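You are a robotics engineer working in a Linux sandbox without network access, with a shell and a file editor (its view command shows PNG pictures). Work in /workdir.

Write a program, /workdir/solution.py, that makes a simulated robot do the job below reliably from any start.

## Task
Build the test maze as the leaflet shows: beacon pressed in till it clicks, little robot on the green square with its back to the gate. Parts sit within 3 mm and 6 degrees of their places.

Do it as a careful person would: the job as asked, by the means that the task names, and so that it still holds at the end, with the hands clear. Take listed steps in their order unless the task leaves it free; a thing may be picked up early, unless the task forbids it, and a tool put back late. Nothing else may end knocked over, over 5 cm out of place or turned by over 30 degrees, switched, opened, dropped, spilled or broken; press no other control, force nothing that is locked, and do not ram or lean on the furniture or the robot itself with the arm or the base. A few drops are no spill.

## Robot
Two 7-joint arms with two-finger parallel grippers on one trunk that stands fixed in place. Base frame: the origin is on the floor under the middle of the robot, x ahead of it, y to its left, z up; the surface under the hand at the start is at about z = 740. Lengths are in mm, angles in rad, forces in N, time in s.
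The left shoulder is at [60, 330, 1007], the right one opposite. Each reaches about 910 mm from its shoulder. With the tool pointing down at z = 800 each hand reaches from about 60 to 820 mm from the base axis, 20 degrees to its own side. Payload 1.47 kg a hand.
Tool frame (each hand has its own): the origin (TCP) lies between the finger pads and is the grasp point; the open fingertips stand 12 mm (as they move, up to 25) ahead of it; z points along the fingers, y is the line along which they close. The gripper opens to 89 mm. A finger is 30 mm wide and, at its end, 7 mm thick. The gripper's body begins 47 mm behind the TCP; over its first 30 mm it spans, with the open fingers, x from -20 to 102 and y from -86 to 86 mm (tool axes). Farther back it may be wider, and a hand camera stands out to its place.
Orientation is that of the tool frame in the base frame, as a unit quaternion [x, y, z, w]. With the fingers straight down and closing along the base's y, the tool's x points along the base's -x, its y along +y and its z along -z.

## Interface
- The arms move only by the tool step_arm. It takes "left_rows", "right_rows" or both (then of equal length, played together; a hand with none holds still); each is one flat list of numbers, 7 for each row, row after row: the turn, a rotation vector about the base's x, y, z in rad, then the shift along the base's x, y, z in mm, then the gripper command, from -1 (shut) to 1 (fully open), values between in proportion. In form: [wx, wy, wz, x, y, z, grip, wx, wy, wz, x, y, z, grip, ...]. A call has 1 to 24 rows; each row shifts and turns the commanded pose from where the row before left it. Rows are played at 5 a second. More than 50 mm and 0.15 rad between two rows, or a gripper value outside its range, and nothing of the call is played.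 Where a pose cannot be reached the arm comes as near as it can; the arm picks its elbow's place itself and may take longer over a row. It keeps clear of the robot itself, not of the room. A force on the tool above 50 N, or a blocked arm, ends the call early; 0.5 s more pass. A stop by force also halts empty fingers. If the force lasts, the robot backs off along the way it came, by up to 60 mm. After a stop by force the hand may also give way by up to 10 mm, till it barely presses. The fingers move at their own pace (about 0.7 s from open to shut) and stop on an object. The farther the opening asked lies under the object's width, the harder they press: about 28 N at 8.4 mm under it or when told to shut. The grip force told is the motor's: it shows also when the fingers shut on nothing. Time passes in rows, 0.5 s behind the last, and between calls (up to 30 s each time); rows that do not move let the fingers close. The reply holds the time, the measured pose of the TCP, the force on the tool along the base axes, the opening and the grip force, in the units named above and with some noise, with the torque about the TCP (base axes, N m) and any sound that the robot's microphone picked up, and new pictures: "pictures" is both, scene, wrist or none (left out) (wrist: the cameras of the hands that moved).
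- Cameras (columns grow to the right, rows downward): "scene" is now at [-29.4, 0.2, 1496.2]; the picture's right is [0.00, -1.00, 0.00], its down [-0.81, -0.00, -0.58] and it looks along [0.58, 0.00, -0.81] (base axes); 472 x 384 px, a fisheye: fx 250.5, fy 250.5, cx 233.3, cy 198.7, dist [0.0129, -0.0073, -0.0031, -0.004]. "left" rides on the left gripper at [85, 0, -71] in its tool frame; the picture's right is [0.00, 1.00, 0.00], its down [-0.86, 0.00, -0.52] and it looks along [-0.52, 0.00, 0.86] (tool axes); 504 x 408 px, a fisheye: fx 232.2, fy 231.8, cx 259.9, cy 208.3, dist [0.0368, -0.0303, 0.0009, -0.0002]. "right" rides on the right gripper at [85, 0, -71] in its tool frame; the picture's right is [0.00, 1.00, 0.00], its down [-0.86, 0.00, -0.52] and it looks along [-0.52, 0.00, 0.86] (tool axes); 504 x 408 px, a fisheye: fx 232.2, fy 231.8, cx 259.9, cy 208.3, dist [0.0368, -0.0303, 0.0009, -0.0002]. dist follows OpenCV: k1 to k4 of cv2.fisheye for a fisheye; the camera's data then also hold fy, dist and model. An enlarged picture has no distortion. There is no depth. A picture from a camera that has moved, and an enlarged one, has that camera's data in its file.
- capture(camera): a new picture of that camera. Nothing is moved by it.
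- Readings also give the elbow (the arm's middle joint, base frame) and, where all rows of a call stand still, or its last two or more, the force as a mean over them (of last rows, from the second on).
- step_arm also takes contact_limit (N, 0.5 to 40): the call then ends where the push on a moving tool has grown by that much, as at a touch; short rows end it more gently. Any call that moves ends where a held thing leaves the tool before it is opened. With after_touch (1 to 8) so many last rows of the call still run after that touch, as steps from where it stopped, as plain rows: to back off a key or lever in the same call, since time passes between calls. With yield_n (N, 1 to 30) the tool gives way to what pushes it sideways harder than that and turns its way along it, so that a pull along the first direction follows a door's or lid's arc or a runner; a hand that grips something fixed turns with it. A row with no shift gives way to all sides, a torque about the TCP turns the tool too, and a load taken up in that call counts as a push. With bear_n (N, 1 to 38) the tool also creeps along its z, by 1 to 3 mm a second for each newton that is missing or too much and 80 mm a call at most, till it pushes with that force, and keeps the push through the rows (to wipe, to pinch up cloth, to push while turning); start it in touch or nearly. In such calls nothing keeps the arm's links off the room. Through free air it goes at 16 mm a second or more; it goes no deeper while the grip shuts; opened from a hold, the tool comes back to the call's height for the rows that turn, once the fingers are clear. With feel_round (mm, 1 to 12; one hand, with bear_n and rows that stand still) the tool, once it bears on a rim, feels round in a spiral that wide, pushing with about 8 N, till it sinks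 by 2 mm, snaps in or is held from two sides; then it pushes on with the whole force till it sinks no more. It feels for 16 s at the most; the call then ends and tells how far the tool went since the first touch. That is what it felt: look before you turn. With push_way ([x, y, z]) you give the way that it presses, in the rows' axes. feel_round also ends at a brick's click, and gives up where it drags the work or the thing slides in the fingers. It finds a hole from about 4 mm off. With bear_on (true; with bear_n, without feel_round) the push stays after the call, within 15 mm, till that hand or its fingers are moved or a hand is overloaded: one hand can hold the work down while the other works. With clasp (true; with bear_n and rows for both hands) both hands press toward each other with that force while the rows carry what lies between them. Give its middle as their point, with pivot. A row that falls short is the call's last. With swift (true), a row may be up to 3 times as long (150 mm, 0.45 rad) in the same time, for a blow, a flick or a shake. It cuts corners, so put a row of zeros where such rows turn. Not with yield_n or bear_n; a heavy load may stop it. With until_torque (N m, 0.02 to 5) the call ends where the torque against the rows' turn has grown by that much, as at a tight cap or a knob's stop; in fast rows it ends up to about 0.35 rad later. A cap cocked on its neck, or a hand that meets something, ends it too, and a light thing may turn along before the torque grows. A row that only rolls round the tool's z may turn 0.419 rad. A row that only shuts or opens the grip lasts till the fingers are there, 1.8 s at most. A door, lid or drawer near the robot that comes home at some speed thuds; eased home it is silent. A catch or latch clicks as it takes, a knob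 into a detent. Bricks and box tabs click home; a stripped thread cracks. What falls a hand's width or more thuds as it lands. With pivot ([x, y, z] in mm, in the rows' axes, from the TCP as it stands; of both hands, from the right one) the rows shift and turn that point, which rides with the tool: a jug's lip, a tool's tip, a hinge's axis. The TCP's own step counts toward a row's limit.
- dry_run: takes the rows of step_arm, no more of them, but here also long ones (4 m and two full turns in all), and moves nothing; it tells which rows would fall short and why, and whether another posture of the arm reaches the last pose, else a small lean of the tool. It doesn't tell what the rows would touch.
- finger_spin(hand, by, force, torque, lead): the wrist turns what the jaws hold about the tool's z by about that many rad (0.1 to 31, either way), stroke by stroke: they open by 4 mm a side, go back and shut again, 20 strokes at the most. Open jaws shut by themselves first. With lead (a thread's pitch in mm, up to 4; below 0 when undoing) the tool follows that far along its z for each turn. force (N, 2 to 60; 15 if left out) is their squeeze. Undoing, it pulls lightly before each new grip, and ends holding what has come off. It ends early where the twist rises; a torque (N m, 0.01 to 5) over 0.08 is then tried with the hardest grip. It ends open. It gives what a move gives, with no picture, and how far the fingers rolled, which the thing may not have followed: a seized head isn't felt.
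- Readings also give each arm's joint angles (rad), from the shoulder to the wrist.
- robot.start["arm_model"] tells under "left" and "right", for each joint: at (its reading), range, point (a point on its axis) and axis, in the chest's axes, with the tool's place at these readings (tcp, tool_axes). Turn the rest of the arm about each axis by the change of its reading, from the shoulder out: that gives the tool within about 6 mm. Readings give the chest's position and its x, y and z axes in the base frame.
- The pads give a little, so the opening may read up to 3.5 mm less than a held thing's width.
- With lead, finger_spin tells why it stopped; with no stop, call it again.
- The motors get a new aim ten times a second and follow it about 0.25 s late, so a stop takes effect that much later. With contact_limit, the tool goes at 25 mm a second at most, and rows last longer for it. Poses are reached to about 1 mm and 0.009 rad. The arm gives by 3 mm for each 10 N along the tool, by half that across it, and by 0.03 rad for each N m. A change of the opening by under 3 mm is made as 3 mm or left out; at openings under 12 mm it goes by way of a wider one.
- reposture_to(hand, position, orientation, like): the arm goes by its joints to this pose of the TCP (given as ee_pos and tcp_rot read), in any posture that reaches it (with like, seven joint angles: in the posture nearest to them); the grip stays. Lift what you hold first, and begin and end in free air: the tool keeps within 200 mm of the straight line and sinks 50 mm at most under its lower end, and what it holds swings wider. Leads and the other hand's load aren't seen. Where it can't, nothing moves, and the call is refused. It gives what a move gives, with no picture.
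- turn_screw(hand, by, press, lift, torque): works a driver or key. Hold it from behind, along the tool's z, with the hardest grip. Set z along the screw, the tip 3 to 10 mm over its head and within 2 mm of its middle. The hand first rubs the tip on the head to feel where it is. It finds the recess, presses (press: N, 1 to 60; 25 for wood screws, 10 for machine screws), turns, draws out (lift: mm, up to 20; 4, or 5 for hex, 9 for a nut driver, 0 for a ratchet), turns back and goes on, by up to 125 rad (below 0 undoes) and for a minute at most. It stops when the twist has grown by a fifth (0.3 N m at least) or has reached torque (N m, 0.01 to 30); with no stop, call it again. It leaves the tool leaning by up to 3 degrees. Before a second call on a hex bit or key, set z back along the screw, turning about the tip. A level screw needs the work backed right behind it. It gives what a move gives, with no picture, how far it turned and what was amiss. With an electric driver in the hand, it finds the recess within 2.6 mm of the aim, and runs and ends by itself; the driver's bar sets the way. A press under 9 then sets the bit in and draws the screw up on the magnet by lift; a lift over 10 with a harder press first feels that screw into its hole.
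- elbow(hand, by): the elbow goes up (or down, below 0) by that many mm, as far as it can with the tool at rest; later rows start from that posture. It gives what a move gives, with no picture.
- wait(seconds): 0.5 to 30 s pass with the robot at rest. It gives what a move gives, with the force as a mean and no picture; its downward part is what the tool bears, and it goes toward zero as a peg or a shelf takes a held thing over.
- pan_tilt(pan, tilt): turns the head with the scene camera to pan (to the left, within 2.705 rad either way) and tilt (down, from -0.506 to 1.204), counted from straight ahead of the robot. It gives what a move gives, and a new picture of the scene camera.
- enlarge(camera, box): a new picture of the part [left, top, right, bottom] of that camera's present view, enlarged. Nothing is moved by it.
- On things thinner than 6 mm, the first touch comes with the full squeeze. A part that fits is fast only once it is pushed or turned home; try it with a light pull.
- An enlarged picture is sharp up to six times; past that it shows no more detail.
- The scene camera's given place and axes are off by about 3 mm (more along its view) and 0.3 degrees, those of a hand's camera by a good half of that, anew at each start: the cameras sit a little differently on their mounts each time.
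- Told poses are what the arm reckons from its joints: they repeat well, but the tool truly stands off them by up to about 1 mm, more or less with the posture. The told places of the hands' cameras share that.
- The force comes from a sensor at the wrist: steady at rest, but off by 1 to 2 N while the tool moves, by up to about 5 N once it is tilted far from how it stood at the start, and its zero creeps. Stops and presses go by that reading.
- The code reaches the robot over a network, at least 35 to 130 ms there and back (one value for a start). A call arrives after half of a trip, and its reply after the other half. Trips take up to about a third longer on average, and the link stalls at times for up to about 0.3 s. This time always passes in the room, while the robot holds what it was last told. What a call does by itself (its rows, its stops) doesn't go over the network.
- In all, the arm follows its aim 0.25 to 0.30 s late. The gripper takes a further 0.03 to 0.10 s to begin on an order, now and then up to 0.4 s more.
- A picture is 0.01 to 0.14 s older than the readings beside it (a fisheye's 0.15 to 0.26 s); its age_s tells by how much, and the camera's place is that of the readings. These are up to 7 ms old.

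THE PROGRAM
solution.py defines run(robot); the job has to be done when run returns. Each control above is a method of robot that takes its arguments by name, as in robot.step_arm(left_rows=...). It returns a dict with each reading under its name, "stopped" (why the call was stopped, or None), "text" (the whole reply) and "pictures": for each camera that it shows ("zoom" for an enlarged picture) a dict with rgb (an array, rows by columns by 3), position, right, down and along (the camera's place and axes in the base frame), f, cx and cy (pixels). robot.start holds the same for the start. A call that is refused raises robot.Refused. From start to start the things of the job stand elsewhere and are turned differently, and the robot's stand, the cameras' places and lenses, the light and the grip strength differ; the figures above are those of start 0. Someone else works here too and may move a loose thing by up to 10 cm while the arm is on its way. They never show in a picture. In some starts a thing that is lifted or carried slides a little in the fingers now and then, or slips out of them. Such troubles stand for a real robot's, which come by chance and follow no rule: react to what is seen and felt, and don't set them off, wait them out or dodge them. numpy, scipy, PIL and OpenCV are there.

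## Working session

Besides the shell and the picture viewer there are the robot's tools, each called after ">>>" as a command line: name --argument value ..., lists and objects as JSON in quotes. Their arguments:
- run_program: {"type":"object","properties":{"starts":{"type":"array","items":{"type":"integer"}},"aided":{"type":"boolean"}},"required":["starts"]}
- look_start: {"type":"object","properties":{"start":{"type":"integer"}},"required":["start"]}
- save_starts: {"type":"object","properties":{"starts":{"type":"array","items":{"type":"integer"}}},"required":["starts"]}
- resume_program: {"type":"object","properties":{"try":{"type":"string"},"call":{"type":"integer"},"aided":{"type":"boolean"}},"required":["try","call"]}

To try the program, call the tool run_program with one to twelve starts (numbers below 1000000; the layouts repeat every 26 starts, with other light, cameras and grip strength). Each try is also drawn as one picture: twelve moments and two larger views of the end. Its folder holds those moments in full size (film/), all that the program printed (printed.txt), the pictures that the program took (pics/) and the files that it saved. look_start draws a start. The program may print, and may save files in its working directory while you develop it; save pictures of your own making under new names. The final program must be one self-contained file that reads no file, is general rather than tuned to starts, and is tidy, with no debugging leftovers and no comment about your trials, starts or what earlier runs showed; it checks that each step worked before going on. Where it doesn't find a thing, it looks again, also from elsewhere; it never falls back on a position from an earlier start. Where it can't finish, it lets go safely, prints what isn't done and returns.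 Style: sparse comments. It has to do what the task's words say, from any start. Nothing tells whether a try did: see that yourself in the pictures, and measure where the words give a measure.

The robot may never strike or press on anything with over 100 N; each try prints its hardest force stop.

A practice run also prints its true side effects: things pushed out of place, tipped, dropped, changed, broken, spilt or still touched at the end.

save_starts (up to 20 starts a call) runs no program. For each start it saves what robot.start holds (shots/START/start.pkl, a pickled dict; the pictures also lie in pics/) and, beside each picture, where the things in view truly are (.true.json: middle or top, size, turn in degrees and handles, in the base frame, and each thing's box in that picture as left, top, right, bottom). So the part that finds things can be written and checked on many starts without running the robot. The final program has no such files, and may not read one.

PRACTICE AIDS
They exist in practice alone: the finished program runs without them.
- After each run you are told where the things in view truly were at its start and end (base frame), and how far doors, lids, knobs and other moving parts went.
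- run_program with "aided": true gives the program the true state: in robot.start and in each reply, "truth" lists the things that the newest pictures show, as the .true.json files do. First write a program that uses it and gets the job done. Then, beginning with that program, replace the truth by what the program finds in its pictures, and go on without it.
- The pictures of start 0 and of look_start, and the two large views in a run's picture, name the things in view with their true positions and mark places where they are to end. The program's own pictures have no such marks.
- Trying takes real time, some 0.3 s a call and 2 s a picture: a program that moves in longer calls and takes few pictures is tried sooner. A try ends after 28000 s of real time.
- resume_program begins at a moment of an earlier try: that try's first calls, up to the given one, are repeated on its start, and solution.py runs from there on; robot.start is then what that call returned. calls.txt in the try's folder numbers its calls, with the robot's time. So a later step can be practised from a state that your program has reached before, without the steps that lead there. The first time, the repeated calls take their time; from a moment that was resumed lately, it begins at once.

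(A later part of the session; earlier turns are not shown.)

```bash
cd /workdir && wc -l src/*.py dev/*.py && cat src/45_scene.py
```

```text
   116 src/10_geometry.py
   301 src/20_shapes.py
   375 src/30_vision.py
   146 src/40_arm.py
   396 src/45_scene.py
   160 src/50_rig.py
   337 src/60_plan.py
   682 src/70_job.py
    15 dev/acc.py
    13 dev/ba.py
    16 dev/ba2.py
    15 dev/ba3.py
    37 dev/base.py
    32 dev/beacon.py
    19 dev/c12.py
    17 dev/c13.py
    16 dev/c14.py
    16 dev/calls.py
    22 dev/close.py
    10 dev/d1.py
     6 dev/d2.py
    35 dev/debug.py
    21 dev/detect.py
    11 dev/ed.py
    30 dev/final.py
    32 dev/flip.py
    20 dev/hand1.py
    38 dev/hand2.py
    26 dev/held.py
    99 dev/lib.py
     1 dev/model.py
    16 dev/mont.py
    41 dev/pfit.py
     6 dev/pfit2.py
    26 dev/plan1.py
    22 dev/plan2.py
    55 dev/seat.py
    36 dev/t1.py
    49 dev/t2.py
    38 dev/t3.py
    12 dev/t4.py
    28 dev/t5.py
  2473 dev/tidy.py
    42 dev/tri.py
    30 dev/util.py
    36 dev/wrap.py
    12 dev/x1.py
     8 dev/y1.py
    10 dev/y2.py
     7 dev/y3.py
     9 dev/y4.py
  6016 total
# ---------------------------------------------------------------- what stands on the table

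WALL_RESTS = [np.eye(4), turn(X, 90), turn(X, 180), turn(Y, 90)]
RESTS = {'post': [np.eye(4), turn(Y, 90), turn(Y, 180)], 'wall': WALL_RESTS, 'gate': WALL_RESTS[:2] + WALL_RESTS[3:],
         'beacon': [np.eye(4), turn(Y, 90)],
         'robot': [np.eye(4), turn(X, 109), turn(X, -109), turn(Y, -95), turn(Y, 110.5)]}
SHOWN_BY = {GREY: ('post', 'wall'), RED: ('post', 'wall'), GREEN: ('gate',), YELLOW: ('beacon',), ORANGE: ('beacon',),
            BLUE: ('robot',)}
TABLE_GREY = 0.46


def balance(view):
    """Gains that make the table a neutral middle grey; they are applied to the view."""
    pixels = np.log(view.image[(view.valid > 0.5) & (view.known.max(2) == 0)][::20] + 0.01)
    tints = pixels - pixels[:, 1:2]
    tint = np.median(tints, 0)
    for spread in (0.1, 0.06, 0.04):
        table = norm(tints - tint) <= max(spread, norm(tints - tint).min())
        tint = np.median(tints[table], 0)
    gains = (TABLE_GREY * np.exp(-tint - np.median(pixels[table, 1]))).astype(np.float32)
    view.image *= gains
    return gains


def locate(kind, views, poses, spread, others=()):
    """The best of these poses of a large thing, refined; None if it doesn't fit."""
    shape, places = SHAPES[kind], apply(poses, SHAPES[kind].middle[None])[:, 0]
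    matcher = Matcher(views, places.mean(0), shape.radius + norm(np.ptp(places, axis=0)) / 2, 3.5)
    starts = distinct(matcher.choose(shape, 200, poses[len(poses) // 2]).best(poses)[:100], 5, 4)
    middle = apply(starts[0], shape.middle[None])[0]
    matcher = Matcher(views, middle, shape.radius + 30, 1.5).choose(shape, 400, starts[0], others)
    pose = matcher.best(np.array([matcher.climb(shape, start, (4, 4, 0, 0, 0, 2), 6) for start in starts]))[0]
    pose, _ = refine(shape, pose, views, others, pose, spread, reach=2.5)
    score, most = matcher.rate(pose[None])
    return Thing(kind, pose) if score[0] > 0.35 * most[0] else None


def square_tongues(pose, turned_over, view, others):
    """How surely a view shows the gate's tongues square at the top, where they would be chamfered if turned over."""
    def greenness(points):
        red, green, blue = sample(view.image, view.project(points)[None])[0].T
        return (green - (red + blue) / 2) / (green + 0.02)

    tips = apply(pose, combinations((-36.5, -36, 36, 36.5), (-1.7, 0, 1.7), (32.8, 33.5, 34.2)))
    tongues = np.median(greenness(apply(pose, combinations((-35.3, 35.3), [0], range(10, 27, 4)))))
    ends = apply(inverse(turned_over), np.vstack([view.eye, tips + 80 * unit(tips - view.eye)]))
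    telling = view.shows(tips, 2) & ~blocked(tips, view.eye, box_planes(*boxes_in(others + view.hand)), 0)
    telling &= ~blocked(ends[1:], ends[0], SHAPES['gate'].planes, view.grain(tips[0]))
    return ((ramp(greenness(tips) / max(tongues, 0.06), 0.2, 0.7) - 0.5) * telling).mean()


def turned_robot(pose, degrees):
    """The little robot turned about the long axis of its body, which then looks much the same."""
    return pose @ frame(-6.7 * X) @ turn(Z, degrees) @ frame(6.7 * X)


def lowest(kind, pose):
    return apply(pose, SHAPES[kind].corners)[..., 2].min(-1)


class Scene:
    """The fixtures and the parts, as last seen."""

    def __init__(self, board):
        self.board, self.fixtures, self.parts = board, [board], []
        self.table = board.pose[2, 3] - SLAB
        self.limits = np.array([(250, 950), (-650, 650)])
        self.gate_top = Z

    def loose(self, kind=None):
        return [part for part in self.parts if part.goal is None and kind in (None, part.kind)]

    def placed(self, kind=None):
        return [part for part in self.parts if part.goal is not None and kind in (None, part.kind)]

    def lacking(self):
        return [kind for kind, count in PARTS.items() if sum(part.kind == kind for part in self.parts) < count]

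    def on_board(self, part):
        return (abs(apply(inverse(self.board.pose), part.middle[None])[0, :2]) < (1.5 * PITCH + 8, 2 * PITCH + 8)).all()

    def move_board(self, pose):
        self.board.pose = pose
        for part in self.placed():
            part.pose = pose @ part.goal

    def things(self, *but):
        return [thing for thing in self.fixtures + self.parts if thing not in but]

    def find_fixtures(self, views):
        x, y, _ = self.board.pose[:3, 3]
        for view in views:
            view.known[:] = 0
            view.mark([self.board] + view.hand)
        grid = combinations(np.arange(150, 300, 5) + x, np.arange(-252, 253, 7) + y, [self.table + 5], range(-8, 9, 2))
        poses = frame(grid[:, :3]) @ turn(Z, grid[:, 3]) @ turn(Y, 30)
        found = [locate('leaflet', views, poses, (3, 3, 0.3, 0.05, 0.3, 2), self.fixtures)]
        for kind in ('wall holder', 'post holder'):
            grid = combinations(range(-80, 81, 10), range(-420, 421, 7), [0], range(-20, 21, 5))
            poses = frame(grid[:, :3] + (x, y, self.table)) @ turn(Z, grid[:, 3])
            found.append(locate(kind, views, poses, (3, 3, 0.1, 0.03, 0.03, 2)))
            for view in views:
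                view.mark(filter(None, found), 3)
        self.fixtures = list({thing.kind: thing for thing in self.fixtures + found if thing}.values())

    def find_edges(self, view):
        """Notes how far the table reaches to either side."""
        colours = colour_maps(blur(view.image, 2))
        plain = (colours.max(2) < 0.3) & (view.valid > 0.5)
        columns = np.flatnonzero(plain.sum(0) > 0.15 * len(plain))
        ends = view.on_level([(columns[-1], 0), (columns[0], 0)], self.table)[:, 1]
        self.limits[1] = ends + (10, -10)

    def support(self, points):
        """The height of what lies under each point."""
        heights = np.full(len(points), self.table)
        for thing in self.fixtures:
            if thing.kind != 'leaflet':
                box, half = thing.pose @ thing.shape.boxes[0], thing.shape.halves[0]
                over = (abs(apply(inverse(box), points)[:, :2]) < half[:2]).all(1)
                heights[over] = box[2, 3] + half[2]
        return heights

    def gap_under(self, kind, pose):
        """How far a part is above the table, the board or a holder; a peg may be in a hole of the last two."""
        corners = apply(pose, SHAPES[kind].corners)
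        support = self.support(corners)
        gap = (corners[:, 2] - support).min()
        holed = kind in ('post', 'beacon') and lean(pose) < 10 and support.min() > self.table + PEG
        return gap + PEG * (holed and gap < -PEG / 2)

    def guesses(self, kind, colour, view, uv, count, rests):
        """Poses of a part that put a spot of this colour on a pixel: in these rests, or else lying anyhow."""
        shape = SHAPES[kind]
        raised = RNG.choice([0, 6, SLAB], count, p=[0.4, 0.2, 0.4]).astype(float)
        if rests:
            odds = np.where(np.arange(len(rests)) < 2, 4, 1)
            poses = turn(Z, RNG.uniform(0, 360, count)) @ RNG.choice(rests, count, p=odds / odds.sum())
        else:
            poses = frame(R=Rotation.from_quat(RNG.standard_normal((count, 4))).as_matrix())
            raised += RNG.uniform(-HEIGHT, HEIGHT, count).clip(0) * (raised == SLAB)
        spots = shape.spots[shape.spots[:, 7] == colour]
        spots = spots[RNG.choice(len(spots), count, p=spots[:, 6] / spots[:, 6].sum())]
        offsets, normals = ((poses[:, :3, :3] @ spots[:, k:k + 3, None])[..., 0] for k in (0, 3))
        ray, heights = view.rays(uv), offsets[:, 2] - lowest(kind, poses)
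        poses[:, :3, 3] = view.eye + ray * ((self.table + raised + heights - view.eye[2]) / ray[2])[:, None] - offsets
        under = self.support(apply(poses, shape.middle[None])[:, 0]) - self.table
        return poses[(normals @ ray < 0.2) & np.where(under > 0, raised >= under - 2, raised <= (0 if rests else 6))]

    def improved(self, kind, guesses, matcher, count, spread):
        """The best few different guesses, each improved, with their scores."""
        shape, trials = SHAPES[kind], []
        poses = matcher.choose(shape, 110).best(guesses)[:400]
        poses = poses[part_clearance(kind, poses, self.things()) > -7]
        while len(poses) and len(trials) < count:
            pose = matcher.climb(shape, poses[0], spread, 5, 120)
            trials.append((matcher.rate(pose[None])[0][0], kind, pose))
            moves = norm(apply(poses, shape.middle[None])[:, 0] - apply(poses[0], shape.middle[None]))
            alike = (poses[:, :3, :3] * poses[0, :3, :3]).sum(1)[:, 0 if kind == 'robot' else 2:].min(1)
            poses = poses[(moves > 8) | (alike < 0.8)]
        return trials

    def fit(self, kind, pose, views, spread, others):
        """A part fitted from a rough pose, with its score and the share of the most that it could score."""
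        shape, part = SHAPES[kind], Thing(kind, pose)
        radius = shape.radius + 3 * spread[0]
        matcher = Matcher(views, part.middle, radius, 0.9)
        patches = [patch for patch in (view.patch(part.middle, radius, 0.2) for view in views) if patch]
        if not matcher.layers:
            return part
        eye = max(patches, key=lambda patch: self.visible(part, patch, others) / patch.grain(part.middle)).eye

        def best_from(starts, play):
            fits = []
            for start in starts:
                fitted, share = refine(shape, start, patches, others, start, play)
                score, most = matcher.choose(shape, 250, fitted, others).rate(fitted[None])
                fits.append(((score[0] / most[0] + share) / 2, score[0], fitted))
            return max(fits, key=lambda fit: fit[0])

        climbed = matcher.choose(shape, 120, pose, others).climb(shape, pose, spread, 6, 200)
        best = best_from((pose, climbed), (2, 2, 2, 3, 3, 5))
        level = self.grounded(kind, self.upright(kind, best[2]), eye)
        if level is not None:
            climbed = matcher.choose(shape, 120, level, others).climb(shape, level, (1.5, 1.5, 0, 0, 0, 3), 4, 120)
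            resting = best_from((level, climbed), (2, 2, 0.4, 0.1, 0.1, 5))
            propped = part_clearance(kind, shifted(resting[2], 5 * Z)[None], others)[0] < 1.5
            if resting[0] > best[0] - (0.04 if propped else 0.2):
                best = resting
        part.quality, part.score, pose = best
        grounded = self.grounded(kind, pose, eye)
        part.pose = pose if grounded is None or abs(grounded - pose)[2, 3] < 1 else grounded
        if part_clearance(kind, part.pose[None], others)[0] > 3:
            afloat, tipping = self.gap_under(kind, part.pose) > 3, level is None and kind != 'robot'
            part.quality *= 0.5 if afloat else 0.7 if tipping else 1.0
        if kind == 'beacon':
            part.pose = min(twins(kind, part.pose), key=lambda twin: twin[2, 0])
        if kind == 'gate':
            part.pose = self.right_way_up(part.pose, patches, others)
        return part

    def right_way_up(self, pose, views, others):
        """The gate's pose, turned over if its tongues say so; where they don't tell, as it was before."""
        poses = np.array([pose, pose @ frame(HEIGHT * Z) @ turn(X, 180)])
        votes = [sum(square_tongues(*pair, view, others) for view in views) for pair in (poses, poses[::-1])]
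        return poses[(votes + poses[:, :3, 2] @ (0.1 * Z + 0.04 * self.gate_top)).argmax()]

    @staticmethod
    def upright(kind, pose):
        """The pose turned level, if that changes it little."""
        ups = {'beacon': [Z, unit(pose[2, :3] * (1, 1, 0))], 'robot': [rest[2, :3] for rest in RESTS['robot']]}
        ups = ups.get(kind, [Z, -Z, X, -X, Y, -Y])
        up = pose[:3, :3] @ max(ups, key=lambda u: pose[2, :3] @ u)
        if up[2] < np.cos(np.radians(25)):
            return None
        return nudged(pose, np.r_[0, 0, 0, unit(np.cross(up, Z)) * np.arccos(min(up[2], 1))],
                      apply(pose, SHAPES[kind].middle[None])[0])

    def grounded(self, kind, pose, eye):
        """The pose moved along the line of sight until it touches the ground, if the eye could mistake the two."""
        if pose is None:
            return None
        sight = eye - apply(pose, SHAPES[kind].middle[None])[0]
        shift = -self.gap_under(kind, pose) * sight / max(sight[2], 1)
        return shifted(pose, shift) if norm(shift) < 1.5 + 0.035 * norm(sight) else None

    def explain(self, colour, view, uv, views):
        """The part that best accounts for a colour at a pixel, if any does."""
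        matcher, parts = Matcher(views, view.on_level(uv, self.table + 25), 95, 1.6), []

        def consider(kind, pose):
            part = self.fit(kind, pose, views, (1.5, 1.5, 2, 4, 4, 4), self.things())
            if part.quality > (0.5 if colour == GREY else 0.28) and part.score > 120 and self.plausible(part):
                parts.append(part)

        def search(kinds, count, few, rests):
            spread, trials = (3, 3, 2, 4, 4, 8) if rests else (3, 3, 3, 10, 10, 10), []
            for kind in kinds:
                guesses = self.guesses(kind, colour, view, uv, count, rests and RESTS[kind][rests])
                trials += self.improved(kind, guesses, matcher, few, spread)
            trials.sort(key=lambda trial: -trial[0])
            for score, kind, pose in trials[:few]:
                if score > max(50, 0.7 * trials[0][0]):
                    consider(kind, pose)
            return trials[0][0] if trials else 0

        def best():
            return max(parts, key=lambda part: part.score * part.quality ** 2, default=None)

        def wanting():
            return not parts or best().quality < 0.65

        # The little robot hides much of itself, so each of its rests gets its own search.
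        if colour == BLUE:
            promise = max(search(['robot'], 5000, 2, slice(i, i + 1)) for i in range(len(RESTS['robot'])))
        else:
            promise = search(SHOWN_BY[colour], 8000, 3, slice(None))
            if parts and wanting():
                search([best().kind], 12000, 4, slice(None))
        if promise > 120 and wanting():
            search([kind for kind in SHOWN_BY[colour] if kind in self.lacking()], 30000, 5, None)
        if parts and colour == BLUE:
            for pose in turned_robot(best().pose, np.array([90, 180, 270])):
                consider('robot', pose)
        return best()

    def plausible(self, part):
        """Whether a part is over the table and isn't inside something else."""
        place = part.middle[:2]
        body = (part.pose @ part.shape.boxes[:1])[None]
        return (((self.limits[:, 0] < place) & (place < self.limits[:, 1])).all()
                and lowest(part.kind, part.pose) > self.table - 5
                and clearance(body, part.shape.halves[0], self.things(part))[0] > -5)

    def discover(self, views, held=(), within=None):
        """Adds parts for the colours that no known thing accounts for."""
        for view in views:
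            view.known[:] = 0
            view.mark(self.things() + view.hand + list(held), 2.5)
        found, tried = [], []
        for colours, least in (((BLUE, YELLOW, GREEN, ORANGE), 0.45), ((RED,), 0.6), ((RED,), 0.22), ((GREY,), 0.6)):
            for view in views:
                for colour, uv in self.peaks(view, colours, least):
                    point = view.on_level(uv, self.table + 25)
                    known = view.known[int(uv[1]), int(uv[0]), colour]
                    again = any(norm(point - p) < 14 and c == colour and v is view for c, v, p in tried)
                    if known or again or (within and not within(point)):
                        continue
                    tried.append((colour, view, point))
                    part = self.explain(colour, view, uv, views)
                    if part:
                        self.parts.append(part)
                        found.append(part)
                        for other in views:
                            other.mark([part], 2.5)
        return found

    def visible(self, thing, view, others):
        """The share of a thing's near side that a view shows."""
        shape, eye = thing.shape, apply(inverse(thing.pose), view.eye[None])[0]
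        spots = shape.spots[::max(1, len(shape.spots) // 300)]
        points = spots[((eye - spots[:, :3]) * spots[:, 3:6]).sum(1) > 0, :3]
        if not view.shows(apply(thing.pose, points)).any():
            return 0.0
        return in_sight(shape, thing.pose, points[~blocked(points, eye, shape.planes, -0.02)], view, others).mean()

    def follow_fixtures(self, view, held):
        """Puts the fixtures where a close view has them."""
        for thing in self.fixtures:
            shape, others = thing.shape, self.things(thing) + list(held)
            if thing.kind != 'leaflet' and self.visible(thing, view, others) > 0.12:
                matcher = Matcher([view], thing.middle, shape.radius, 1.0).choose(shape, 300, thing.pose, others)
                pose = matcher.climb(shape, thing.pose, (2, 2, 0, 0, 0, 0), 4, 100)
                pose, share = refine(shape, pose, [view], others, thing.pose, (1, 1, 0.01, 0.01, 0.01, 0.1))
                if share > 0.5:
                    thing.pose = pose
        self.move_board(self.board.pose)

    def follow_board(self, views, held=(), search=2.5):
        """Where some views from one place have the board; None if it doesn't show well."""
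        board, shape, others = self.board, self.board.shape, self.parts + list(held)
        matcher = Matcher(views, board.middle, shape.radius, 1.0).choose(shape, 400, board.pose, others)
        steps = np.linspace(-2 * search, 2 * search, 13)
        pose = matcher.best(shifted(board.pose, combinations(steps, steps, [0])))[0]
        pose = matcher.climb(shape, pose, (search / 3, search / 3, search, 0, 0, 0.2), 5, 120,
                             sight_axes(board.middle - views[0].eye, Y))
        fits = [refine(shape, start, views, others, start, (3, 3, 3, 0.3, 0.3, 0.4)) for start in (board.pose, pose)]
        pose, share = max(fits, key=lambda fit: fit[1])
        log('  board', (pose - board.pose)[:3, 3], np.degrees(difference(pose, board.pose)[1]), '%.2f %.2f' % (fits[0][1], fits[1][1]))
        return pose if share > 0.45 else None

    def seated(self, part, goal, views):
        """Whether some views show a part in its place, and not raised or back to front."""
        place, others, shape = self.board.pose @ goal, self.things(part), part.shape
        matcher = Matcher(views, apply(place, shape.middle[None])[0], shape.radius + 45, 0.5)
        pose = matcher.choose(shape, 250, place, others, tint=0.2).climb(shape, place, (0.7, 0.7, 2, 1, 1, 1))
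        play = (1, 1, 1, 1.5, 1.5, 2)
        fits = [refine(shape, start, views, others, place, play, reach=1.0) for start in (place, pose)]
        pose, share = fits[int(fits[1][1] > fits[0][1] + 0.05)]
        off, turned = misfit(part.kind, pose, place)
        raised = shifted(pose, np.r_[0, 4:41][:, None] * Z)
        rating, *rivals = np.divide(*matcher.choose(shape, 250, pose, others).rate(raised))
        if part.kind == 'robot':
            pose = turned_robot(pose, 180)
            rivals += list(np.divide(*matcher.choose(shape, 250, pose, others).rate(pose[None])))
        log(' placed', part.kind, (pose - place)[:3, 3], '%.1f %.1f' % (off, turned), '%.2f %.2f' % (fits[0][1], fits[1][1]), 'all %.2f rival %.2f' % (rating, max(rivals)))
        return share > 0.45 and off < 2.5 and turned < 4.5 and rating > max(0.45, *rivals)

    def update(self, view, point, radius, held=()):
        """Brings the loose parts round a point up to date from a close view: refitted, gone or newly seen."""
        def within(place):
            return norm((place - point)[:2]) < radius + 25 and unit(view.eye - place)[2] > 0.3

        self.follow_fixtures(view, held)
        for gate in self.loose('gate'):
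            self.gate_top = gate.pose[:3, 2]
        seen, doubtful = [], []
        for part in self.loose():
            others = self.things(part) + list(held)
            share = self.visible(part, view, others)
            if share > 0.35 and within(part.middle):
                view.known[:] = 0
                view.mark(others + view.hand, 1.0)
                again = self.fit(part.kind, part.pose, [view], (2.5, 2.5, 1, 2, 2, 4), others)
                if again.quality > 0.3:
                    part.pose, part.quality = again.pose, again.quality
                    seen.append(part)
                if again.quality < 0.65:
                    doubtful.append((part, again.quality > 0.4 or share < 0.6))
        self.parts = [part for part in self.parts if part not in dict(doubtful)]
        found = self.discover([view], held, within)
        for part, credible in doubtful:
            heirs = [new for new in found if norm(new.middle - part.middle) < 20]
            for heir in heirs:
                heir.misses = part.misses
                if part in seen and heir.kind == part.kind and heir.quality < part.quality:
                    heir.pose, heir.quality = part.pose, part.quality
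            if credible and not heirs:
                self.parts.append(part)

    def peaks(self, view, colours, least):
        """Pixels in the middle of unexplained patches of these colours, the strongest first."""
        centre = view.on_level(view.size / 2, self.table)
        coarse = view.patch(centre, 3000, 1.3)
        evidence, found = np.maximum(coarse.evidence(), 0), []
        grain = coarse.grain(centre)
        for colour in colours:
            strength = blur(evidence[..., colour], 3.2 / grain) * (evidence[..., colour] > 0.5)
            for v, u in np.argwhere((strength > least) & (strength >= grown(strength, int(10 / grain)))):
                uv = (np.array([u, v]) - coarse.centre) * view.focal / coarse.focal + view.centre
                x, y, _ = view.on_level(uv, self.table + 15)
                if self.limits[0, 0] < x < self.limits[0, 1] and self.limits[1, 0] < y < self.limits[1, 1]:
                    found.append((strength[v, u], colour, np.clip(uv, 0, view.size - 1)))
        return [peak[1:] for peak in sorted(found, key=lambda peak: -peak[0])]
```

```bash
cd /workdir && cat src/70_job.py
```

```text
# ---------------------------------------------------------------- the job

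WALLS = [((0, 1), (1, 1)), ((2, 0), (2, 1)), ((2, 1), (2, 2)), ((1, 2), (2, 2)), ((1, 2), (1, 3)), ((2, 3), (2, 4))]
# How far each part goes down into the board or between its posts.
ENTRY = {'post': PEG, 'beacon': PEG, 'wall': HEIGHT, 'gate': HEIGHT, 'robot': 0.0}
# A wall's way into its grooves: shift toward the leading end, height over the posts, and that end's dip in degrees.
DIP = ((-1.5, 5.5, 4.5), (-1.5, 0.3, 4.5), (1.5, 0.3, 4.5), (1.5, -2.3, 0), (0, -5, 0))
MOST_MOVES, MOST_SETBACKS = 120, 12


def steps_of(walls):
    """The leaflet's steps: the kind of part, and its places in the board's frame from left to right."""
    slots = sorted((slot(*link) for link in walls), key=lambda pose: -pose[1, 3])
    return [('post', [frame(node(*n)) for n in sorted(HOLES, key=lambda n: n[1])]), ('beacon', [frame(SOCKET)]),
            ('wall', slots[:3]), ('wall', slots[3:]), ('robot', [frame(START + 0.7 * X)]), ('gate', [slot(*GATEWAY)])]


def spot_of(goal):
    return round(goal[0, 3]), round(goal[1, 3])


class Job:
    def __init__(self, robot):
        self.rig, self.Refused = Rig(robot), robot.Refused
        self.parked = {hand: arm.postures(pointing_down((230, 480 * arm.side, 1120), 90 * arm.side)[None])[0][0]
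                       for hand, arm in self.rig.arms.items()}
        self.steps = steps_of(WALLS)
        self.scene = self.planner = self.load = self.unsure_of = None
        self.calibrated, self.presses = set(), collections.Counter()
        self.surveyed = self.clicked = self.doubt = self.reviewed = False

    # ------------------------------------------------------------ moving

    def body(self, hand):
        """The hand and its load as boxes in the tool's frame."""
        boxes, halves = hand_boxes(self.rig.width(hand))
        if self.load and self.load.hand == hand:
            shape = SHAPES[self.load.kind]
            return np.vstack([boxes, inverse(self.load.grasp) @ shape.boxes]), np.vstack([halves, shape.halves])
        return boxes, halves

    def travel(self, hand, joints):
        """Brings an arm to a posture through free air, with the other arm out of the way."""
        for other in HANDS:
            if other != hand:
                self.park(other)
        self.go(hand, joints)

    def park(self, hand):
        if apart(self.rig.tool(hand), self.rig.arms[hand].tool(self.parked[hand])) > 20:
            self.go(hand, self.parked[hand])

    def go(self, hand, joints):
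        self.rise(hand)
        for attempt in range(4):
            try:
                start, others = self.rig.joints(hand), self.scene.things()
                for posture in self.planner.path(hand, start, joints, self.body(hand), others, not attempt):
                    stopped = self.rig.reposture(hand, posture)
                    self.check_load()
                    if stopped:
                        raise Trouble('the arm was stopped on its way')
                return
            except self.Refused:
                log('refused')
                self.rise(hand, extra=60 * (attempt + 1))
        raise Trouble('the arm refuses the way')

    def carry(self, tool):
        """Brings the load over a pose of the tool: low and straight if the arm can, else by its joints."""
        rig, hand = self.rig, self.load.hand
        self.rise(hand)
        end = self.planner.hover(hand, tool, self.load.width, self.load)
        for track in self.planner.tracks(hand, rig.joints(hand), end, tool, self.body(hand), self.scene.things()):
            if rig.can_trace(hand, np.vstack([track, tool[None]])):
                stopped = rig.trace(hand, track, 22)
                self.check_load()
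                log('  carried', stopped, apart(track[-1], rig.tool(hand)), rig.joints(hand) - end)
                if stopped:
                    raise Trouble('the arm was stopped on its way')
                if apart(track[-1], rig.tool(hand)) < 5:
                    return
                break
            log('  dry run fails')
        log('  by joints')
        self.go(hand, end)
        rig.rest(hand, 2)
        self.check_load()

    def settle(self, hand, pose, **options):
        """Moves straight to a pose."""
        for _ in range(3):
            stopped = self.rig.glide(hand, pose, **options)
            self.check_load()
            if stopped:
                raise Trouble('the hand met something')
            if apart(pose, self.rig.aims[hand]) < 0.2:
                return
        raise Trouble('the hand fell short')

    def push(self, hand, *poses, limit, pace):
        """Moves through poses until a touch, and eases off there. Says whether it was stopped."""
        stopped = self.rig.glide(hand, *poses, pace=pace, contact_limit=limit)
        self.check_load()
        self.rig.ease(hand)
        return bool(stopped)

    def descend(self, hand, pose, limit=8.0, pace=5.0):
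        """Goes over a pose and down to it along the pads, until a touch. Gives how far it stays short."""
        rig, up = self.rig, way_up(pose)
        over = shifted(pose, up * max((rig.aims[hand] - pose)[2, 3], 0) / up[2])
        if apart(over, rig.aims[hand]) > 0.3:
            self.settle(hand, over, pace=10)
        for _ in range(3):
            before = rig.aims[hand]
            stopped = self.push(hand, pose, limit=limit, pace=pace)
            short = (rig.aims[hand] - pose)[2, 3]
            if not stopped or short < 4 or (before - rig.aims[hand])[2, 3] < 1.5:
                break
        log('  descend', bool(stopped), (rig.tool(hand) - pose)[:3, 3])
        return short

    def bear_down(self, hand, most):
        """Pushes down, harder step by step and making up for the arm's give aside. Says whether it clicked."""
        rig = self.rig
        spot, free, clicks = rig.tool(hand), rig.force(hand), rig.clicks
        for _ in range(16):
            force = rig.force(hand) - free
            if rig.clicks > clicks or force[2] > most or (spot - rig.tool(hand))[2, 3] > 12:
                break
            aside = ((spot - rig.tool(hand))[:3, 3] + 0.4 * force) * (1, 1, 0)
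            rig.shift(hand, aside - 2.5 * Z, contact_limit=20)
            log('  bear', (rig.tool(hand) - spot)[:3, 3], rig.force(hand) - free, (rig.aims[hand] - spot)[:3, 3])
        rig.ease(hand)
        self.check_load()
        return rig.clicks > clicks

    def rise(self, hand, pace=12.0, extra=0.0):
        """Lifts the hand, along its pads, until it and its load are above all that is low."""
        for _ in range(4):
            tool, (boxes, halves) = self.rig.tool(hand), self.body(hand)
            lack, up = self.planner.clear_level(self.load) + extra - bottoms(tool @ boxes, halves).min(), way_up(tool)
            if lack < 5:
                return
            self.rig.shift(hand, up * lack / up[2], pace=pace)
            self.check_load()
        if lack > 20:
            raise Trouble('the hand could not rise')

    def check_load(self):
        if self.load and self.rig.width(self.load.hand) < self.rig.openings[self.load.hand] + 2:
            kind, self.unsure_of, self.load = self.load.kind, self.held()[0].middle, None
            raise Trouble(f'the {kind} slipped out')

    # ------------------------------------------------------------ looking

    def tiles(self, camera, xs, ys, level):
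        return [self.rig.look(camera, combinations(x, y, (level - 10, level + 30)))
                for x in zip(xs, xs[1:]) for y in zip(ys, ys[1:])]

    def tiled(self, camera, xs, ys, level):
        return mosaic(self.tiles(camera, xs, ys, level), level, (xs[0], xs[-1]), (min(ys), max(ys)), 0.85)

    def overview(self):
        """The whole table from the head, with both arms aside."""
        self.rig.aim_head(RNG.uniform(-0.1, 0.1) * self.doubt, 0.8)
        view = self.tiled('scene', (270, 560, 960), np.linspace(-640, 640, 5), 750)
        self.rig.gains['scene'] *= balance(view)
        return view

    def hold_camera(self, hand, eye):
        """Brings a hand's camera to about this place, looking down and outward."""
        options = combinations((110, 60, 0, -30, -60, -100, -150, -220), (0, -40), (0, 15, 22, 30, 38), (0, 45, 90))
        tools = turn(Y, -options[:, 2]) @ pointing_down((0, 0, 0), (90 - options[:, 3]) * self.rig.arms[hand].side)
        tools[:, :3, 3] = eye + options[:, :2] @ [X, Z] - (tools @ self.rig.mounts[hand])[:, :3, 3]
        joints, cost = self.planner.reach(hand, tools, self.scene.things(), 0)
        boxes, halves = hand_boxes(FULL_OPEN)
        cost += unless(clearance(tools[:, None] @ boxes, halves, self.scene.things(), 20.0) > 19, 0)
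        if not np.isfinite(cost).any():
            raise Trouble('a view is out of reach')
        self.travel(hand, joints[(cost + abs(options) @ (1 / 100, 1 / 170, 1 / 35, 1 / 20)).argmin()])
        self.rig.grip(hand, FULL_OPEN)

    def overlook(self, hand, eye, xs):
        """One side of the table from a hand's camera."""
        self.hold_camera(hand, eye)
        if hand not in self.calibrated and self.rig.calibrate(hand):
            self.calibrated.add(hand)
        view = self.tiled(hand, xs, self.rig.arms[hand].side * np.array((-60, 160, 380, 620)), self.scene.table + 10)
        view.mark(self.scene.fixtures + view.hand)
        self.rig.gains[hand] *= balance(view)
        view.known[:] = 0
        return view

    def find_board(self):
        for hand in HANDS:
            self.rig.reposture(hand, self.parked[hand])
        view = self.overview()
        grid = combinations(range(470, 780, 7), range(-231, 232, 7), [740 + SLAB], range(-12, 13, 3))
        board = locate('board', [view], frame(grid[:, :3]) @ turn(Z, grid[:, 3]), (3, 3, 0.1, 0.02, 0.02, 1))
        if board is None:
            raise Trouble('the board is not to be seen')
        self.scene = Scene(board)
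        self.scene.find_edges(view)
        self.scene.find_fixtures([view])
        self.planner = Planner(self.rig.arms, self.scene, self.parked)
        return view

    def survey(self):
        """Finds the fixtures and all loose parts afresh, from the head and from both hands."""
        overview = None if self.scene else self.find_board()
        scene, views = self.scene, []
        x, y, _ = scene.board.pose[:3, 3]
        elsewhere = RNG.uniform(-1, 1, 3) * (50, 90, 30) * (overview is None)
        for hand in HANDS:
            side = y / 2 + 160 * self.rig.arms[hand].side
            for eye, xs in (((x + 100, side, 440), (400, 680, 960)), ((440, side, 400), (260, 600))):
                views.append(self.overlook(hand, eye + elsewhere + scene.table * Z, xs))
        if overview is None:
            self.park(HANDS[-1])
            overview = self.overview()
        views = [overview] + views
        boards = [scene.follow_board([view], search=8) for view in views]
        sure = [board for board in boards[1::2] if board is not None]
        if not sure:
            raise Trouble('the board does not show well')
        scene.move_board(levelled(np.mean(sure, 0)))
        scene.table = scene.board.pose[2, 3] - SLAB
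        for view, board in zip(views, boards):
            if board is not None:
                view.pose = scene.board.pose @ inverse(board) @ view.pose
        scene.parts = scene.placed()
        scene.find_fixtures([views[0], views[1], views[3]])
        scene.discover(views)
        self.surveyed = True
        keep('survey', views, scene)
        log('survey', scene.board.pose[:3, 3], [f.kind for f in scene.fixtures], [(str(p), round(float(lean(p.pose))), round(float(p.quality), 2)) for p in scene.loose()])

    def inspect(self, hand, point, radius):
        view = self.rig.look(hand, around(point, radius, 40))
        keep('before', [view], self.scene, self.held(), draw=False, point=point, radius=radius)
        self.scene.update(view, point, radius, self.held())
        keep('inspect', [view], self.scene, self.held())

    def look_round(self, point):
        """Goes to see what lies round a point."""
        point = np.r_[point[:2], self.scene.table + SLAB]
        hand = HANDS[int(point[1] < 0)]
        self.hold_camera(hand, point + (0, -70 * self.rig.arms[hand].side, 270) + RNG.uniform(-40, 40, 3) * (1, 1, 0))
        for radius in (170, 80):
            self.inspect(hand, point, radius)

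    def sight_board(self, views):
        board = self.scene.follow_board(views, self.held())
        if board is not None:
            self.scene.move_board(board)

    def review(self):
        """Looks over the maze from either side. A part that isn't as it was left counts as loose again."""
        scene, unseen = self.scene, self.scene.placed()
        x, y, z = scene.board.pose[:3, 3]
        for hand in HANDS:
            if unseen:
                self.hold_camera(hand, np.array([x - 150, y + 10 * self.rig.arms[hand].side, z + 270]))
                views = self.tiles(hand, x + np.array([-140, 0, 140]), y + np.array([-180, 0, 180]), z + 10)
                self.sight_board(views)
                unseen = [part for part in unseen if not scene.seated(part, part.goal, views)]
                keep('review', views, scene)
        for part in unseen:
            part.goal = None
        self.doubt, self.reviewed = False, True

    def held(self):
        if not self.load:
            return []
        return [Thing(self.load.kind, self.rig.tool(self.load.hand) @ inverse(self.load.grasp))]

    def measure_load(self):
        """Corrects the grasp by how the part shows between the fingers. Gives the view, if it showed well."""
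        move = self.load
        for _ in range(2):
            part, tool = self.held()[0], self.rig.tool(move.hand)
            view = self.rig.look(move.hand, around(part.middle, part.shape.radius + 8, part.shape.radius + 4))
            pose, share = fit_held(part, view, tool[:3, :3], self.scene.things())
            log('  load', difference(pose, part.pose)[0] @ tool[:3, :3], np.degrees(difference(pose, part.pose)[1] @ tool[:3, :3]), '%.2f' % share)
            keep('load', [view], None, [Thing(part.kind, pose)], [part], self.scene)
            if share > 0.35:
                move.grasp = inverse(pose) @ tool
                return view
            self.rig.rest(move.hand, 3)
            self.check_load()
        return None

    # ------------------------------------------------------------ taking and setting down

    def find_again(self, kind, pose):
        """The loose part of a kind that is at about this pose, if there is one."""
        for part in self.scene.loose(kind):
            off, turned = misfit(kind, part.pose, pose)
            if off < 10 and turned < 9:
                part.pose = nearest_twin(kind, part.pose, pose)
                return part
        if kind in self.scene.lacking():
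            self.unsure_of = pose[:3, 3]
        return None

    def take(self, part, move):
        """Looks at a part from close by and takes it. Says whether it was where the move has it."""
< truncated lines 309-370 >
...cene.board.pose[:3, 0], pace=1.5)
        log('  release', gap, rig.width(move.hand))
        self.scene.parts.append(part)
        self.rise(move.hand, 8)
        rig.open(move.hand)
        return part

    def set_down(self):
        """Lowers the load onto the table, if its spot is still free."""
        move, scene = self.load, self.scene
        spot = Thing(move.kind, move.target).middle
        self.inspect(move.hand, spot, 90)
        known = self.measure_load()
        tool = move.target @ move.grasp
        free = min(part_clearance(move.kind, move.target[None], scene.parts)[0],
                   clearance((tool @ self.body(move.hand)[0])[None], self.body(move.hand)[1], scene.parts)[0]) > 3
        if not free or (self.descend(move.hand, shifted(tool, 8 * Z), 5) > 2 and known):
            self.planner.taken.append(spot)
            raise Trouble(f'something is in the way of the {move.kind}')
        self.measure_load()
        self.descend(move.hand, shifted(move.target @ move.grasp, -5 * Z), 3, 1)

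    def put(self):
        move, hand, self.reviewed = self.load, self.load.hand, False
        self.carry(move.target @ move.grasp)
        if move.goal is None:
            self.set_down()
            self.inspect(hand, self.let_go().middle, 90)
        else:
            clicks = self.rig.clicks
            self.insert()
            if move.kind == 'beacon':
                self.clicked = self.rig.clicks > clicks or self.bear_down(hand, 25)
            self.presses[spot_of(move.goal)], proud = 0, self.proud()
            self.check_place(hand, self.let_go(), move.goal, proud)

    def unload(self):
        self.rise(self.load.hand)
        self.load = self.planner.unloading(self.load, self.held()[0].pose, self.scene.things())
        self.put()

    # ------------------------------------------------------------ fitting parts in

    def aim(self):
        """Holds the load just over its place, by what the hand's camera shows of both."""
        move, rig = self.load, self.rig
        for _ in range(5):
            wide = rig.look(move.hand, around((self.scene.board.pose @ move.goal)[:3, 3] + 15 * Z, 130, 20))
            close = self.measure_load()
            if close is None:
                raise Trouble(f'the {move.kind} does not show well in the hand')
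            self.sight_board([wide, close])
            keep('aim', [wide], None, [self.scene.board] + self.held(), (), self.scene)
            seated = self.scene.board.pose @ move.goal @ move.grasp
            if not np.isfinite(self.planner.room(seated[None], move.width, self.scene.things(), RELEASE_GAPS)[1][0]):
                raise Trouble(f'the {move.kind} sits badly in the hand')
            pose = shifted(seated, (ENTRY[move.kind] + 5) * Z)
            log(' aim', (pose - rig.aims[move.hand])[:3, 3], np.degrees(difference(pose, rig.aims[move.hand])[1]))
            if apart(pose, rig.aims[move.hand]) < 3:
                self.settle(move.hand, pose)
                return
            if (pose - rig.aims[move.hand])[2, 3] > 0:
                self.settle(move.hand, pose, pace=5)
            elif self.descend(move.hand, pose) > 2:
                rig.shift(move.hand, 10 * Z)
        raise Trouble(f'the {move.kind} could not be held over its place')

    def proud(self):
        """How far the load stands above its place."""
        return (self.held()[0].pose - self.scene.board.pose @ self.load.goal)[2, 3]

    def lower(self, limit):
        """Lowers the load straight into its place, until it bears."""
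        hand = self.load.hand
        self.push(hand, shifted(self.rig.aims[hand], -(self.proud() + 3 + limit / 2) * Z), limit=limit, pace=2)
        log(' seat', limit, (self.held()[0].pose - self.scene.board.pose @ self.load.goal)[:3, 3], self.rig.force(hand))

    def plug_in(self, bias):
        """Puts a peg into its hole, feeling for the hole if it lands on the rim. Says whether it is in."""
        hand = self.load.hand
        if bias:
            self.rig.shift(hand, 2.5 * bias * unit(np.cross(self.rig.tool(hand)[:3, 1], Z)))
        self.lower(9)
        if self.proud() > 4:
            self.rig.rest(hand, 2, bear_n=12, feel_round=4, push_way=[0, 0, -1])
            self.check_load()
            self.measure_load()
            log(' felt', (self.held()[0].pose - self.scene.board.pose @ self.load.goal)[:3, 3])
        return self.proud() < 4

    def slot_in(self, bias):
        """Dips one end of a wall into its groove, then levels the other into its own. Says whether it is in."""
        move = self.load
        top = self.scene.board.pose @ move.goal @ frame(HEIGHT * Z)
        end = 1 if (abs(apply(move.goal, PITCH / 2 * X[None])[0, :2]) < (PITCH, 1.5 * PITCH)).all() else -1
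        way = [top @ frame((bias + shift * end, 0, z)) @ turn(Y, dip * end) @ move.grasp for shift, z, dip in DIP]
        self.push(move.hand, *way, limit=9, pace=1.5)
        self.measure_load()
        log(' dip', bias, end, (self.held()[0].pose - top)[:3, 3], lean(self.held()[0].pose), self.rig.force(move.hand))
        if self.proud() > HEIGHT - 3 or lean(self.held()[0].pose) > 3:
            return False
        for limit in (8, 13):
            if self.proud() > 2:
                self.lower(limit)
        return self.proud() < HEIGHT - 8

    def insert(self):
        """Brings the load into its place, and tries anew where it catches."""
        move = self.load
        for bias in (0, 1.5, -1.5, 0):
            self.aim()
            if move.kind == 'robot':
                self.lower(3)
                done = self.proud() < 2.5
            else:
                done = self.plug_in(bias) if ENTRY[move.kind] == PEG else self.slot_in(bias)
            if done:
                return
            self.doubt |= self.proud() < ENTRY[move.kind] - 3
            self.rig.shift(move.hand, (ENTRY[move.kind] + 5 - self.proud()) * Z, pace=3)
            self.check_load()
        raise Trouble(f'the {move.kind} does not go in')

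    def check_place(self, hand, part, goal, proud=0.0):
        """Notes a part as placed if the hand's camera shows it there and the hand didn't feel it stand proud."""
        wide = self.rig.look(hand, around(part.middle, 130, 20))
        close = self.rig.look(hand, around(part.middle, part.shape.radius + 15, part.shape.radius))
        self.sight_board([wide, close])
        keep('placed', [close], None, [Thing(part.kind, self.scene.board.pose @ goal)], (), self.scene)
        if proud < 3.5 and self.scene.seated(part, goal, [close]):
            part.goal, part.pose = goal, self.scene.board.pose @ goal
        else:
            part.goal = None
            self.scene.update(wide, part.middle, 90)

    def standing_in(self, kind, goal):
        """The part that stands in a place, home or not, if there is one."""
        place = self.scene.board.pose @ goal
        for part in self.scene.parts:
            if part.kind == kind and misfit(kind, part.pose, place)[1] < 8:
                offset = part.middle - apply(place, part.shape.middle[None])[0]
                if norm(offset[:2]) < 4 and -3 < offset[2] < max(ENTRY[kind] - 2, 3):
                    return part
        return None

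    def is_home(self, part):
        return part.goal is not None and (part.kind != 'beacon' or self.clicked)

    def press_home(self, kind, goal):
        """Looks at a part that stands in its place and, unless it is home, presses on it with the shut fingers."""
        rig, planner, part = self.rig, self.planner, self.standing_in(kind, goal)
        self.presses[spot_of(goal)] += 1
        place, others = self.scene.board.pose @ goal, self.scene.things(part)
        top = part.shape.corners[:, 2].max() * Z
        yaws, tilts = combinations(range(0, 360, 30), (0, -10, 10, -20, 20)).T
        tools = place @ pointing_down(top, yaws) @ turn(Y, tilts) @ frame(-fingertip(0) * Z)
        costs = np.array([planner.reach(hand, tools, others, 70)[1] for hand in HANDS]) + (tilts / 12) ** 2
        costs += planner.room(tools, 0, others, RELEASE_GAPS)[1]
        if not np.isfinite(costs).any():
            raise Trouble(f'the {kind} cannot be pressed')
        k, i = np.unravel_index(costs.argmin(), costs.shape)
        hand = HANDS[k]
        self.travel(hand, planner.hover(hand, tools[i], FULL_OPEN))
        rig.grip(hand, FULL_OPEN)
        self.check_place(hand, part, goal)
        part = self.standing_in(kind, goal)
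        if part and self.is_home(part):
            self.presses[spot_of(goal)] = 0
        if part is None or self.is_home(part) or kind == 'robot':
            return
        tool = self.scene.board.pose @ goal @ inverse(place) @ tools[i]
        rig.grip(hand, 0)
        self.descend(hand, shifted(tool, (max((part.pose - place)[2, 3], 0) + 6) * Z))
        self.push(hand, shifted(tool, -10 * Z), limit=6, pace=1.5)
        if kind == 'beacon':
            self.clicked |= self.bear_down(hand, 35)
        else:
            self.bear_down(hand, 12)
        log(' press', (rig.tool(hand) - tool)[:3, 3], rig.force(hand), self.clicked)
        proud = (rig.tool(hand) - tool)[2, 3]
        self.rise(hand)
        rig.open(hand)
        self.check_place(hand, part, goal, proud)

    # ------------------------------------------------------------ the order of work

    def open_places(self, step):
        kind, goals = step
        return [goal for goal in goals if spot_of(goal) not in [spot_of(part.goal) for part in self.scene.placed(kind)]]

    def aside(self, part):
        others = self.scene.things(part)
        picks, rests = self.planner.picks(part, others), STANDING[part.kind] + LYING[part.kind]
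        return self.planner.set_asides(part.kind, picks, others, rests)[:1]

    def choose(self, step):
        """The part to move next for a step, and how."""
        scene, kind = self.scene, step[0]
        strays = [part for part in scene.loose() if scene.on_board(part)]
        for part in strays:
            moves = self.aside(part) if part.kind != kind else []
            if moves:
                return part, moves
        parts = sorted(scene.loose(kind), key=lambda part: -part.middle[1])
        for group in ([part for part in parts if part in strays], parts):
            plans = []
            for stops, part in itertools.product((0, 2), group):
                others, rank = scene.things(part), parts.index(part)
                places = [scene.board.pose @ goal for goal in self.open_places(step)]
                gaps = part_clearance(kind, np.array(places), [p for p in scene.loose() if p in others], sweep=80 * Z)
                places = list(itertools.compress(places, gaps > 2))
                if places:
                    moves, cost = self.planner.route(part, places[min(rank, len(places) - 1)], others, stops)
                    if moves:
                        moves[-1].goal = inverse(scene.board.pose) @ moves[-1].target
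                        plans.append((cost + 3 * (rank >= len(places)), part, moves))
                        if plans[-1][0] < GOOD_MOVE + stops * EXTRA_MOVE:
                            break
            if plans:
                return min(plans, key=lambda plan: plan[0])[1:]
        # Nothing can be brought as things lie, so a neighbour is moved out of the way.
        nearness = {p: min((norm(p.middle - q.middle) for q in parts if q is not p), default=np.inf)
                    for p in scene.loose()}
        for part in sorted(nearness, key=nearness.get):
            moves = self.aside(part) if nearness[part] < 150 else []
            if moves:
                return part, moves
        if parts:
            self.unsure_of = RNG.choice(parts + strays).middle
        raise Trouble(f'no way was found to bring a {kind}')

    def unfinished(self):
        """The kind and the place of a part that stands in its place but isn't known to be home."""
        for kind, goals in self.steps:
            for goal in goals:
                part = self.standing_in(kind, goal)
                if part and not self.is_home(part) and self.presses[spot_of(goal)] < 2:
                    return kind, goal
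        return None

    def advance(self):
        """Does the next thing that is due. Says whether there was any."""
        if self.load:
            self.unload()
        elif not self.surveyed:
            self.survey()
        elif self.unsure_of is not None:
            point, self.unsure_of = self.unsure_of, None
            self.look_round(point)
            self.surveyed = not self.scene.lacking()
        elif self.doubt:
            self.review()
        elif self.unfinished():
            self.press_home(*self.unfinished())
        elif any(map(self.open_places, self.steps)):
            step = next(filter(self.open_places, self.steps))
            if not self.scene.loose(step[0]):
                self.surveyed = False
                raise Trouble(f'a {step[0]} is not to be seen')
            part, moves = self.choose(step)
            log('MOVE', part, round(lean(part.pose)), [(m.hand, int(m.width), int(m.swing), round(float(m.cost), 1)) for m in moves], self.rig.now['clock'])
            if self.take(part, moves[0]):
                self.put()
        elif not self.reviewed:
            self.review()
        else:
            return False
        return True

    def build(self):
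        best, setbacks = 0, 0
        for _ in range(MOST_MOVES):
            try:
                if not self.advance():
                    return
            except Exception as trouble:
                print(f'{str(trouble).capitalize()}.')
                setbacks += 1
                self.doubt = True
                self.surveyed &= setbacks % 4 > 0
            if self.scene and len(self.scene.placed()) > best:
                best, setbacks = len(self.scene.placed()), 0
            if setbacks > MOST_SETBACKS:
                return

    def leave(self):
        """Sets down what is still held, takes the hands away and tells what isn't done."""
        if self.scene is None:
            print('Nothing is built.')
            return
        for action in (self.unload, self.drop_low):
            if self.load:
                    action()
        for hand in HANDS:
            with contextlib.suppress(Trouble, self.Refused):
                self.park(hand)
        missing = collections.Counter(step[0] for step in self.steps for _ in self.open_places(step))
        if missing:
            print('Not in place: ' + ', '.join(f'{count} x {kind}' for kind, count in missing.items()) + '.')
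        if not self.clicked:
            print('The beacon was not heard to click.')

    def drop_low(self):
        hand, part = self.load.hand, self.held()[0]
        self.descend(hand, shifted(self.rig.aims[hand], (self.scene.table - lowest(part.kind, part.pose)) * Z), 3, 2)
        self.let_go()


def run(robot):
    job = Job(robot)
    job.build()
    job.leave()
```

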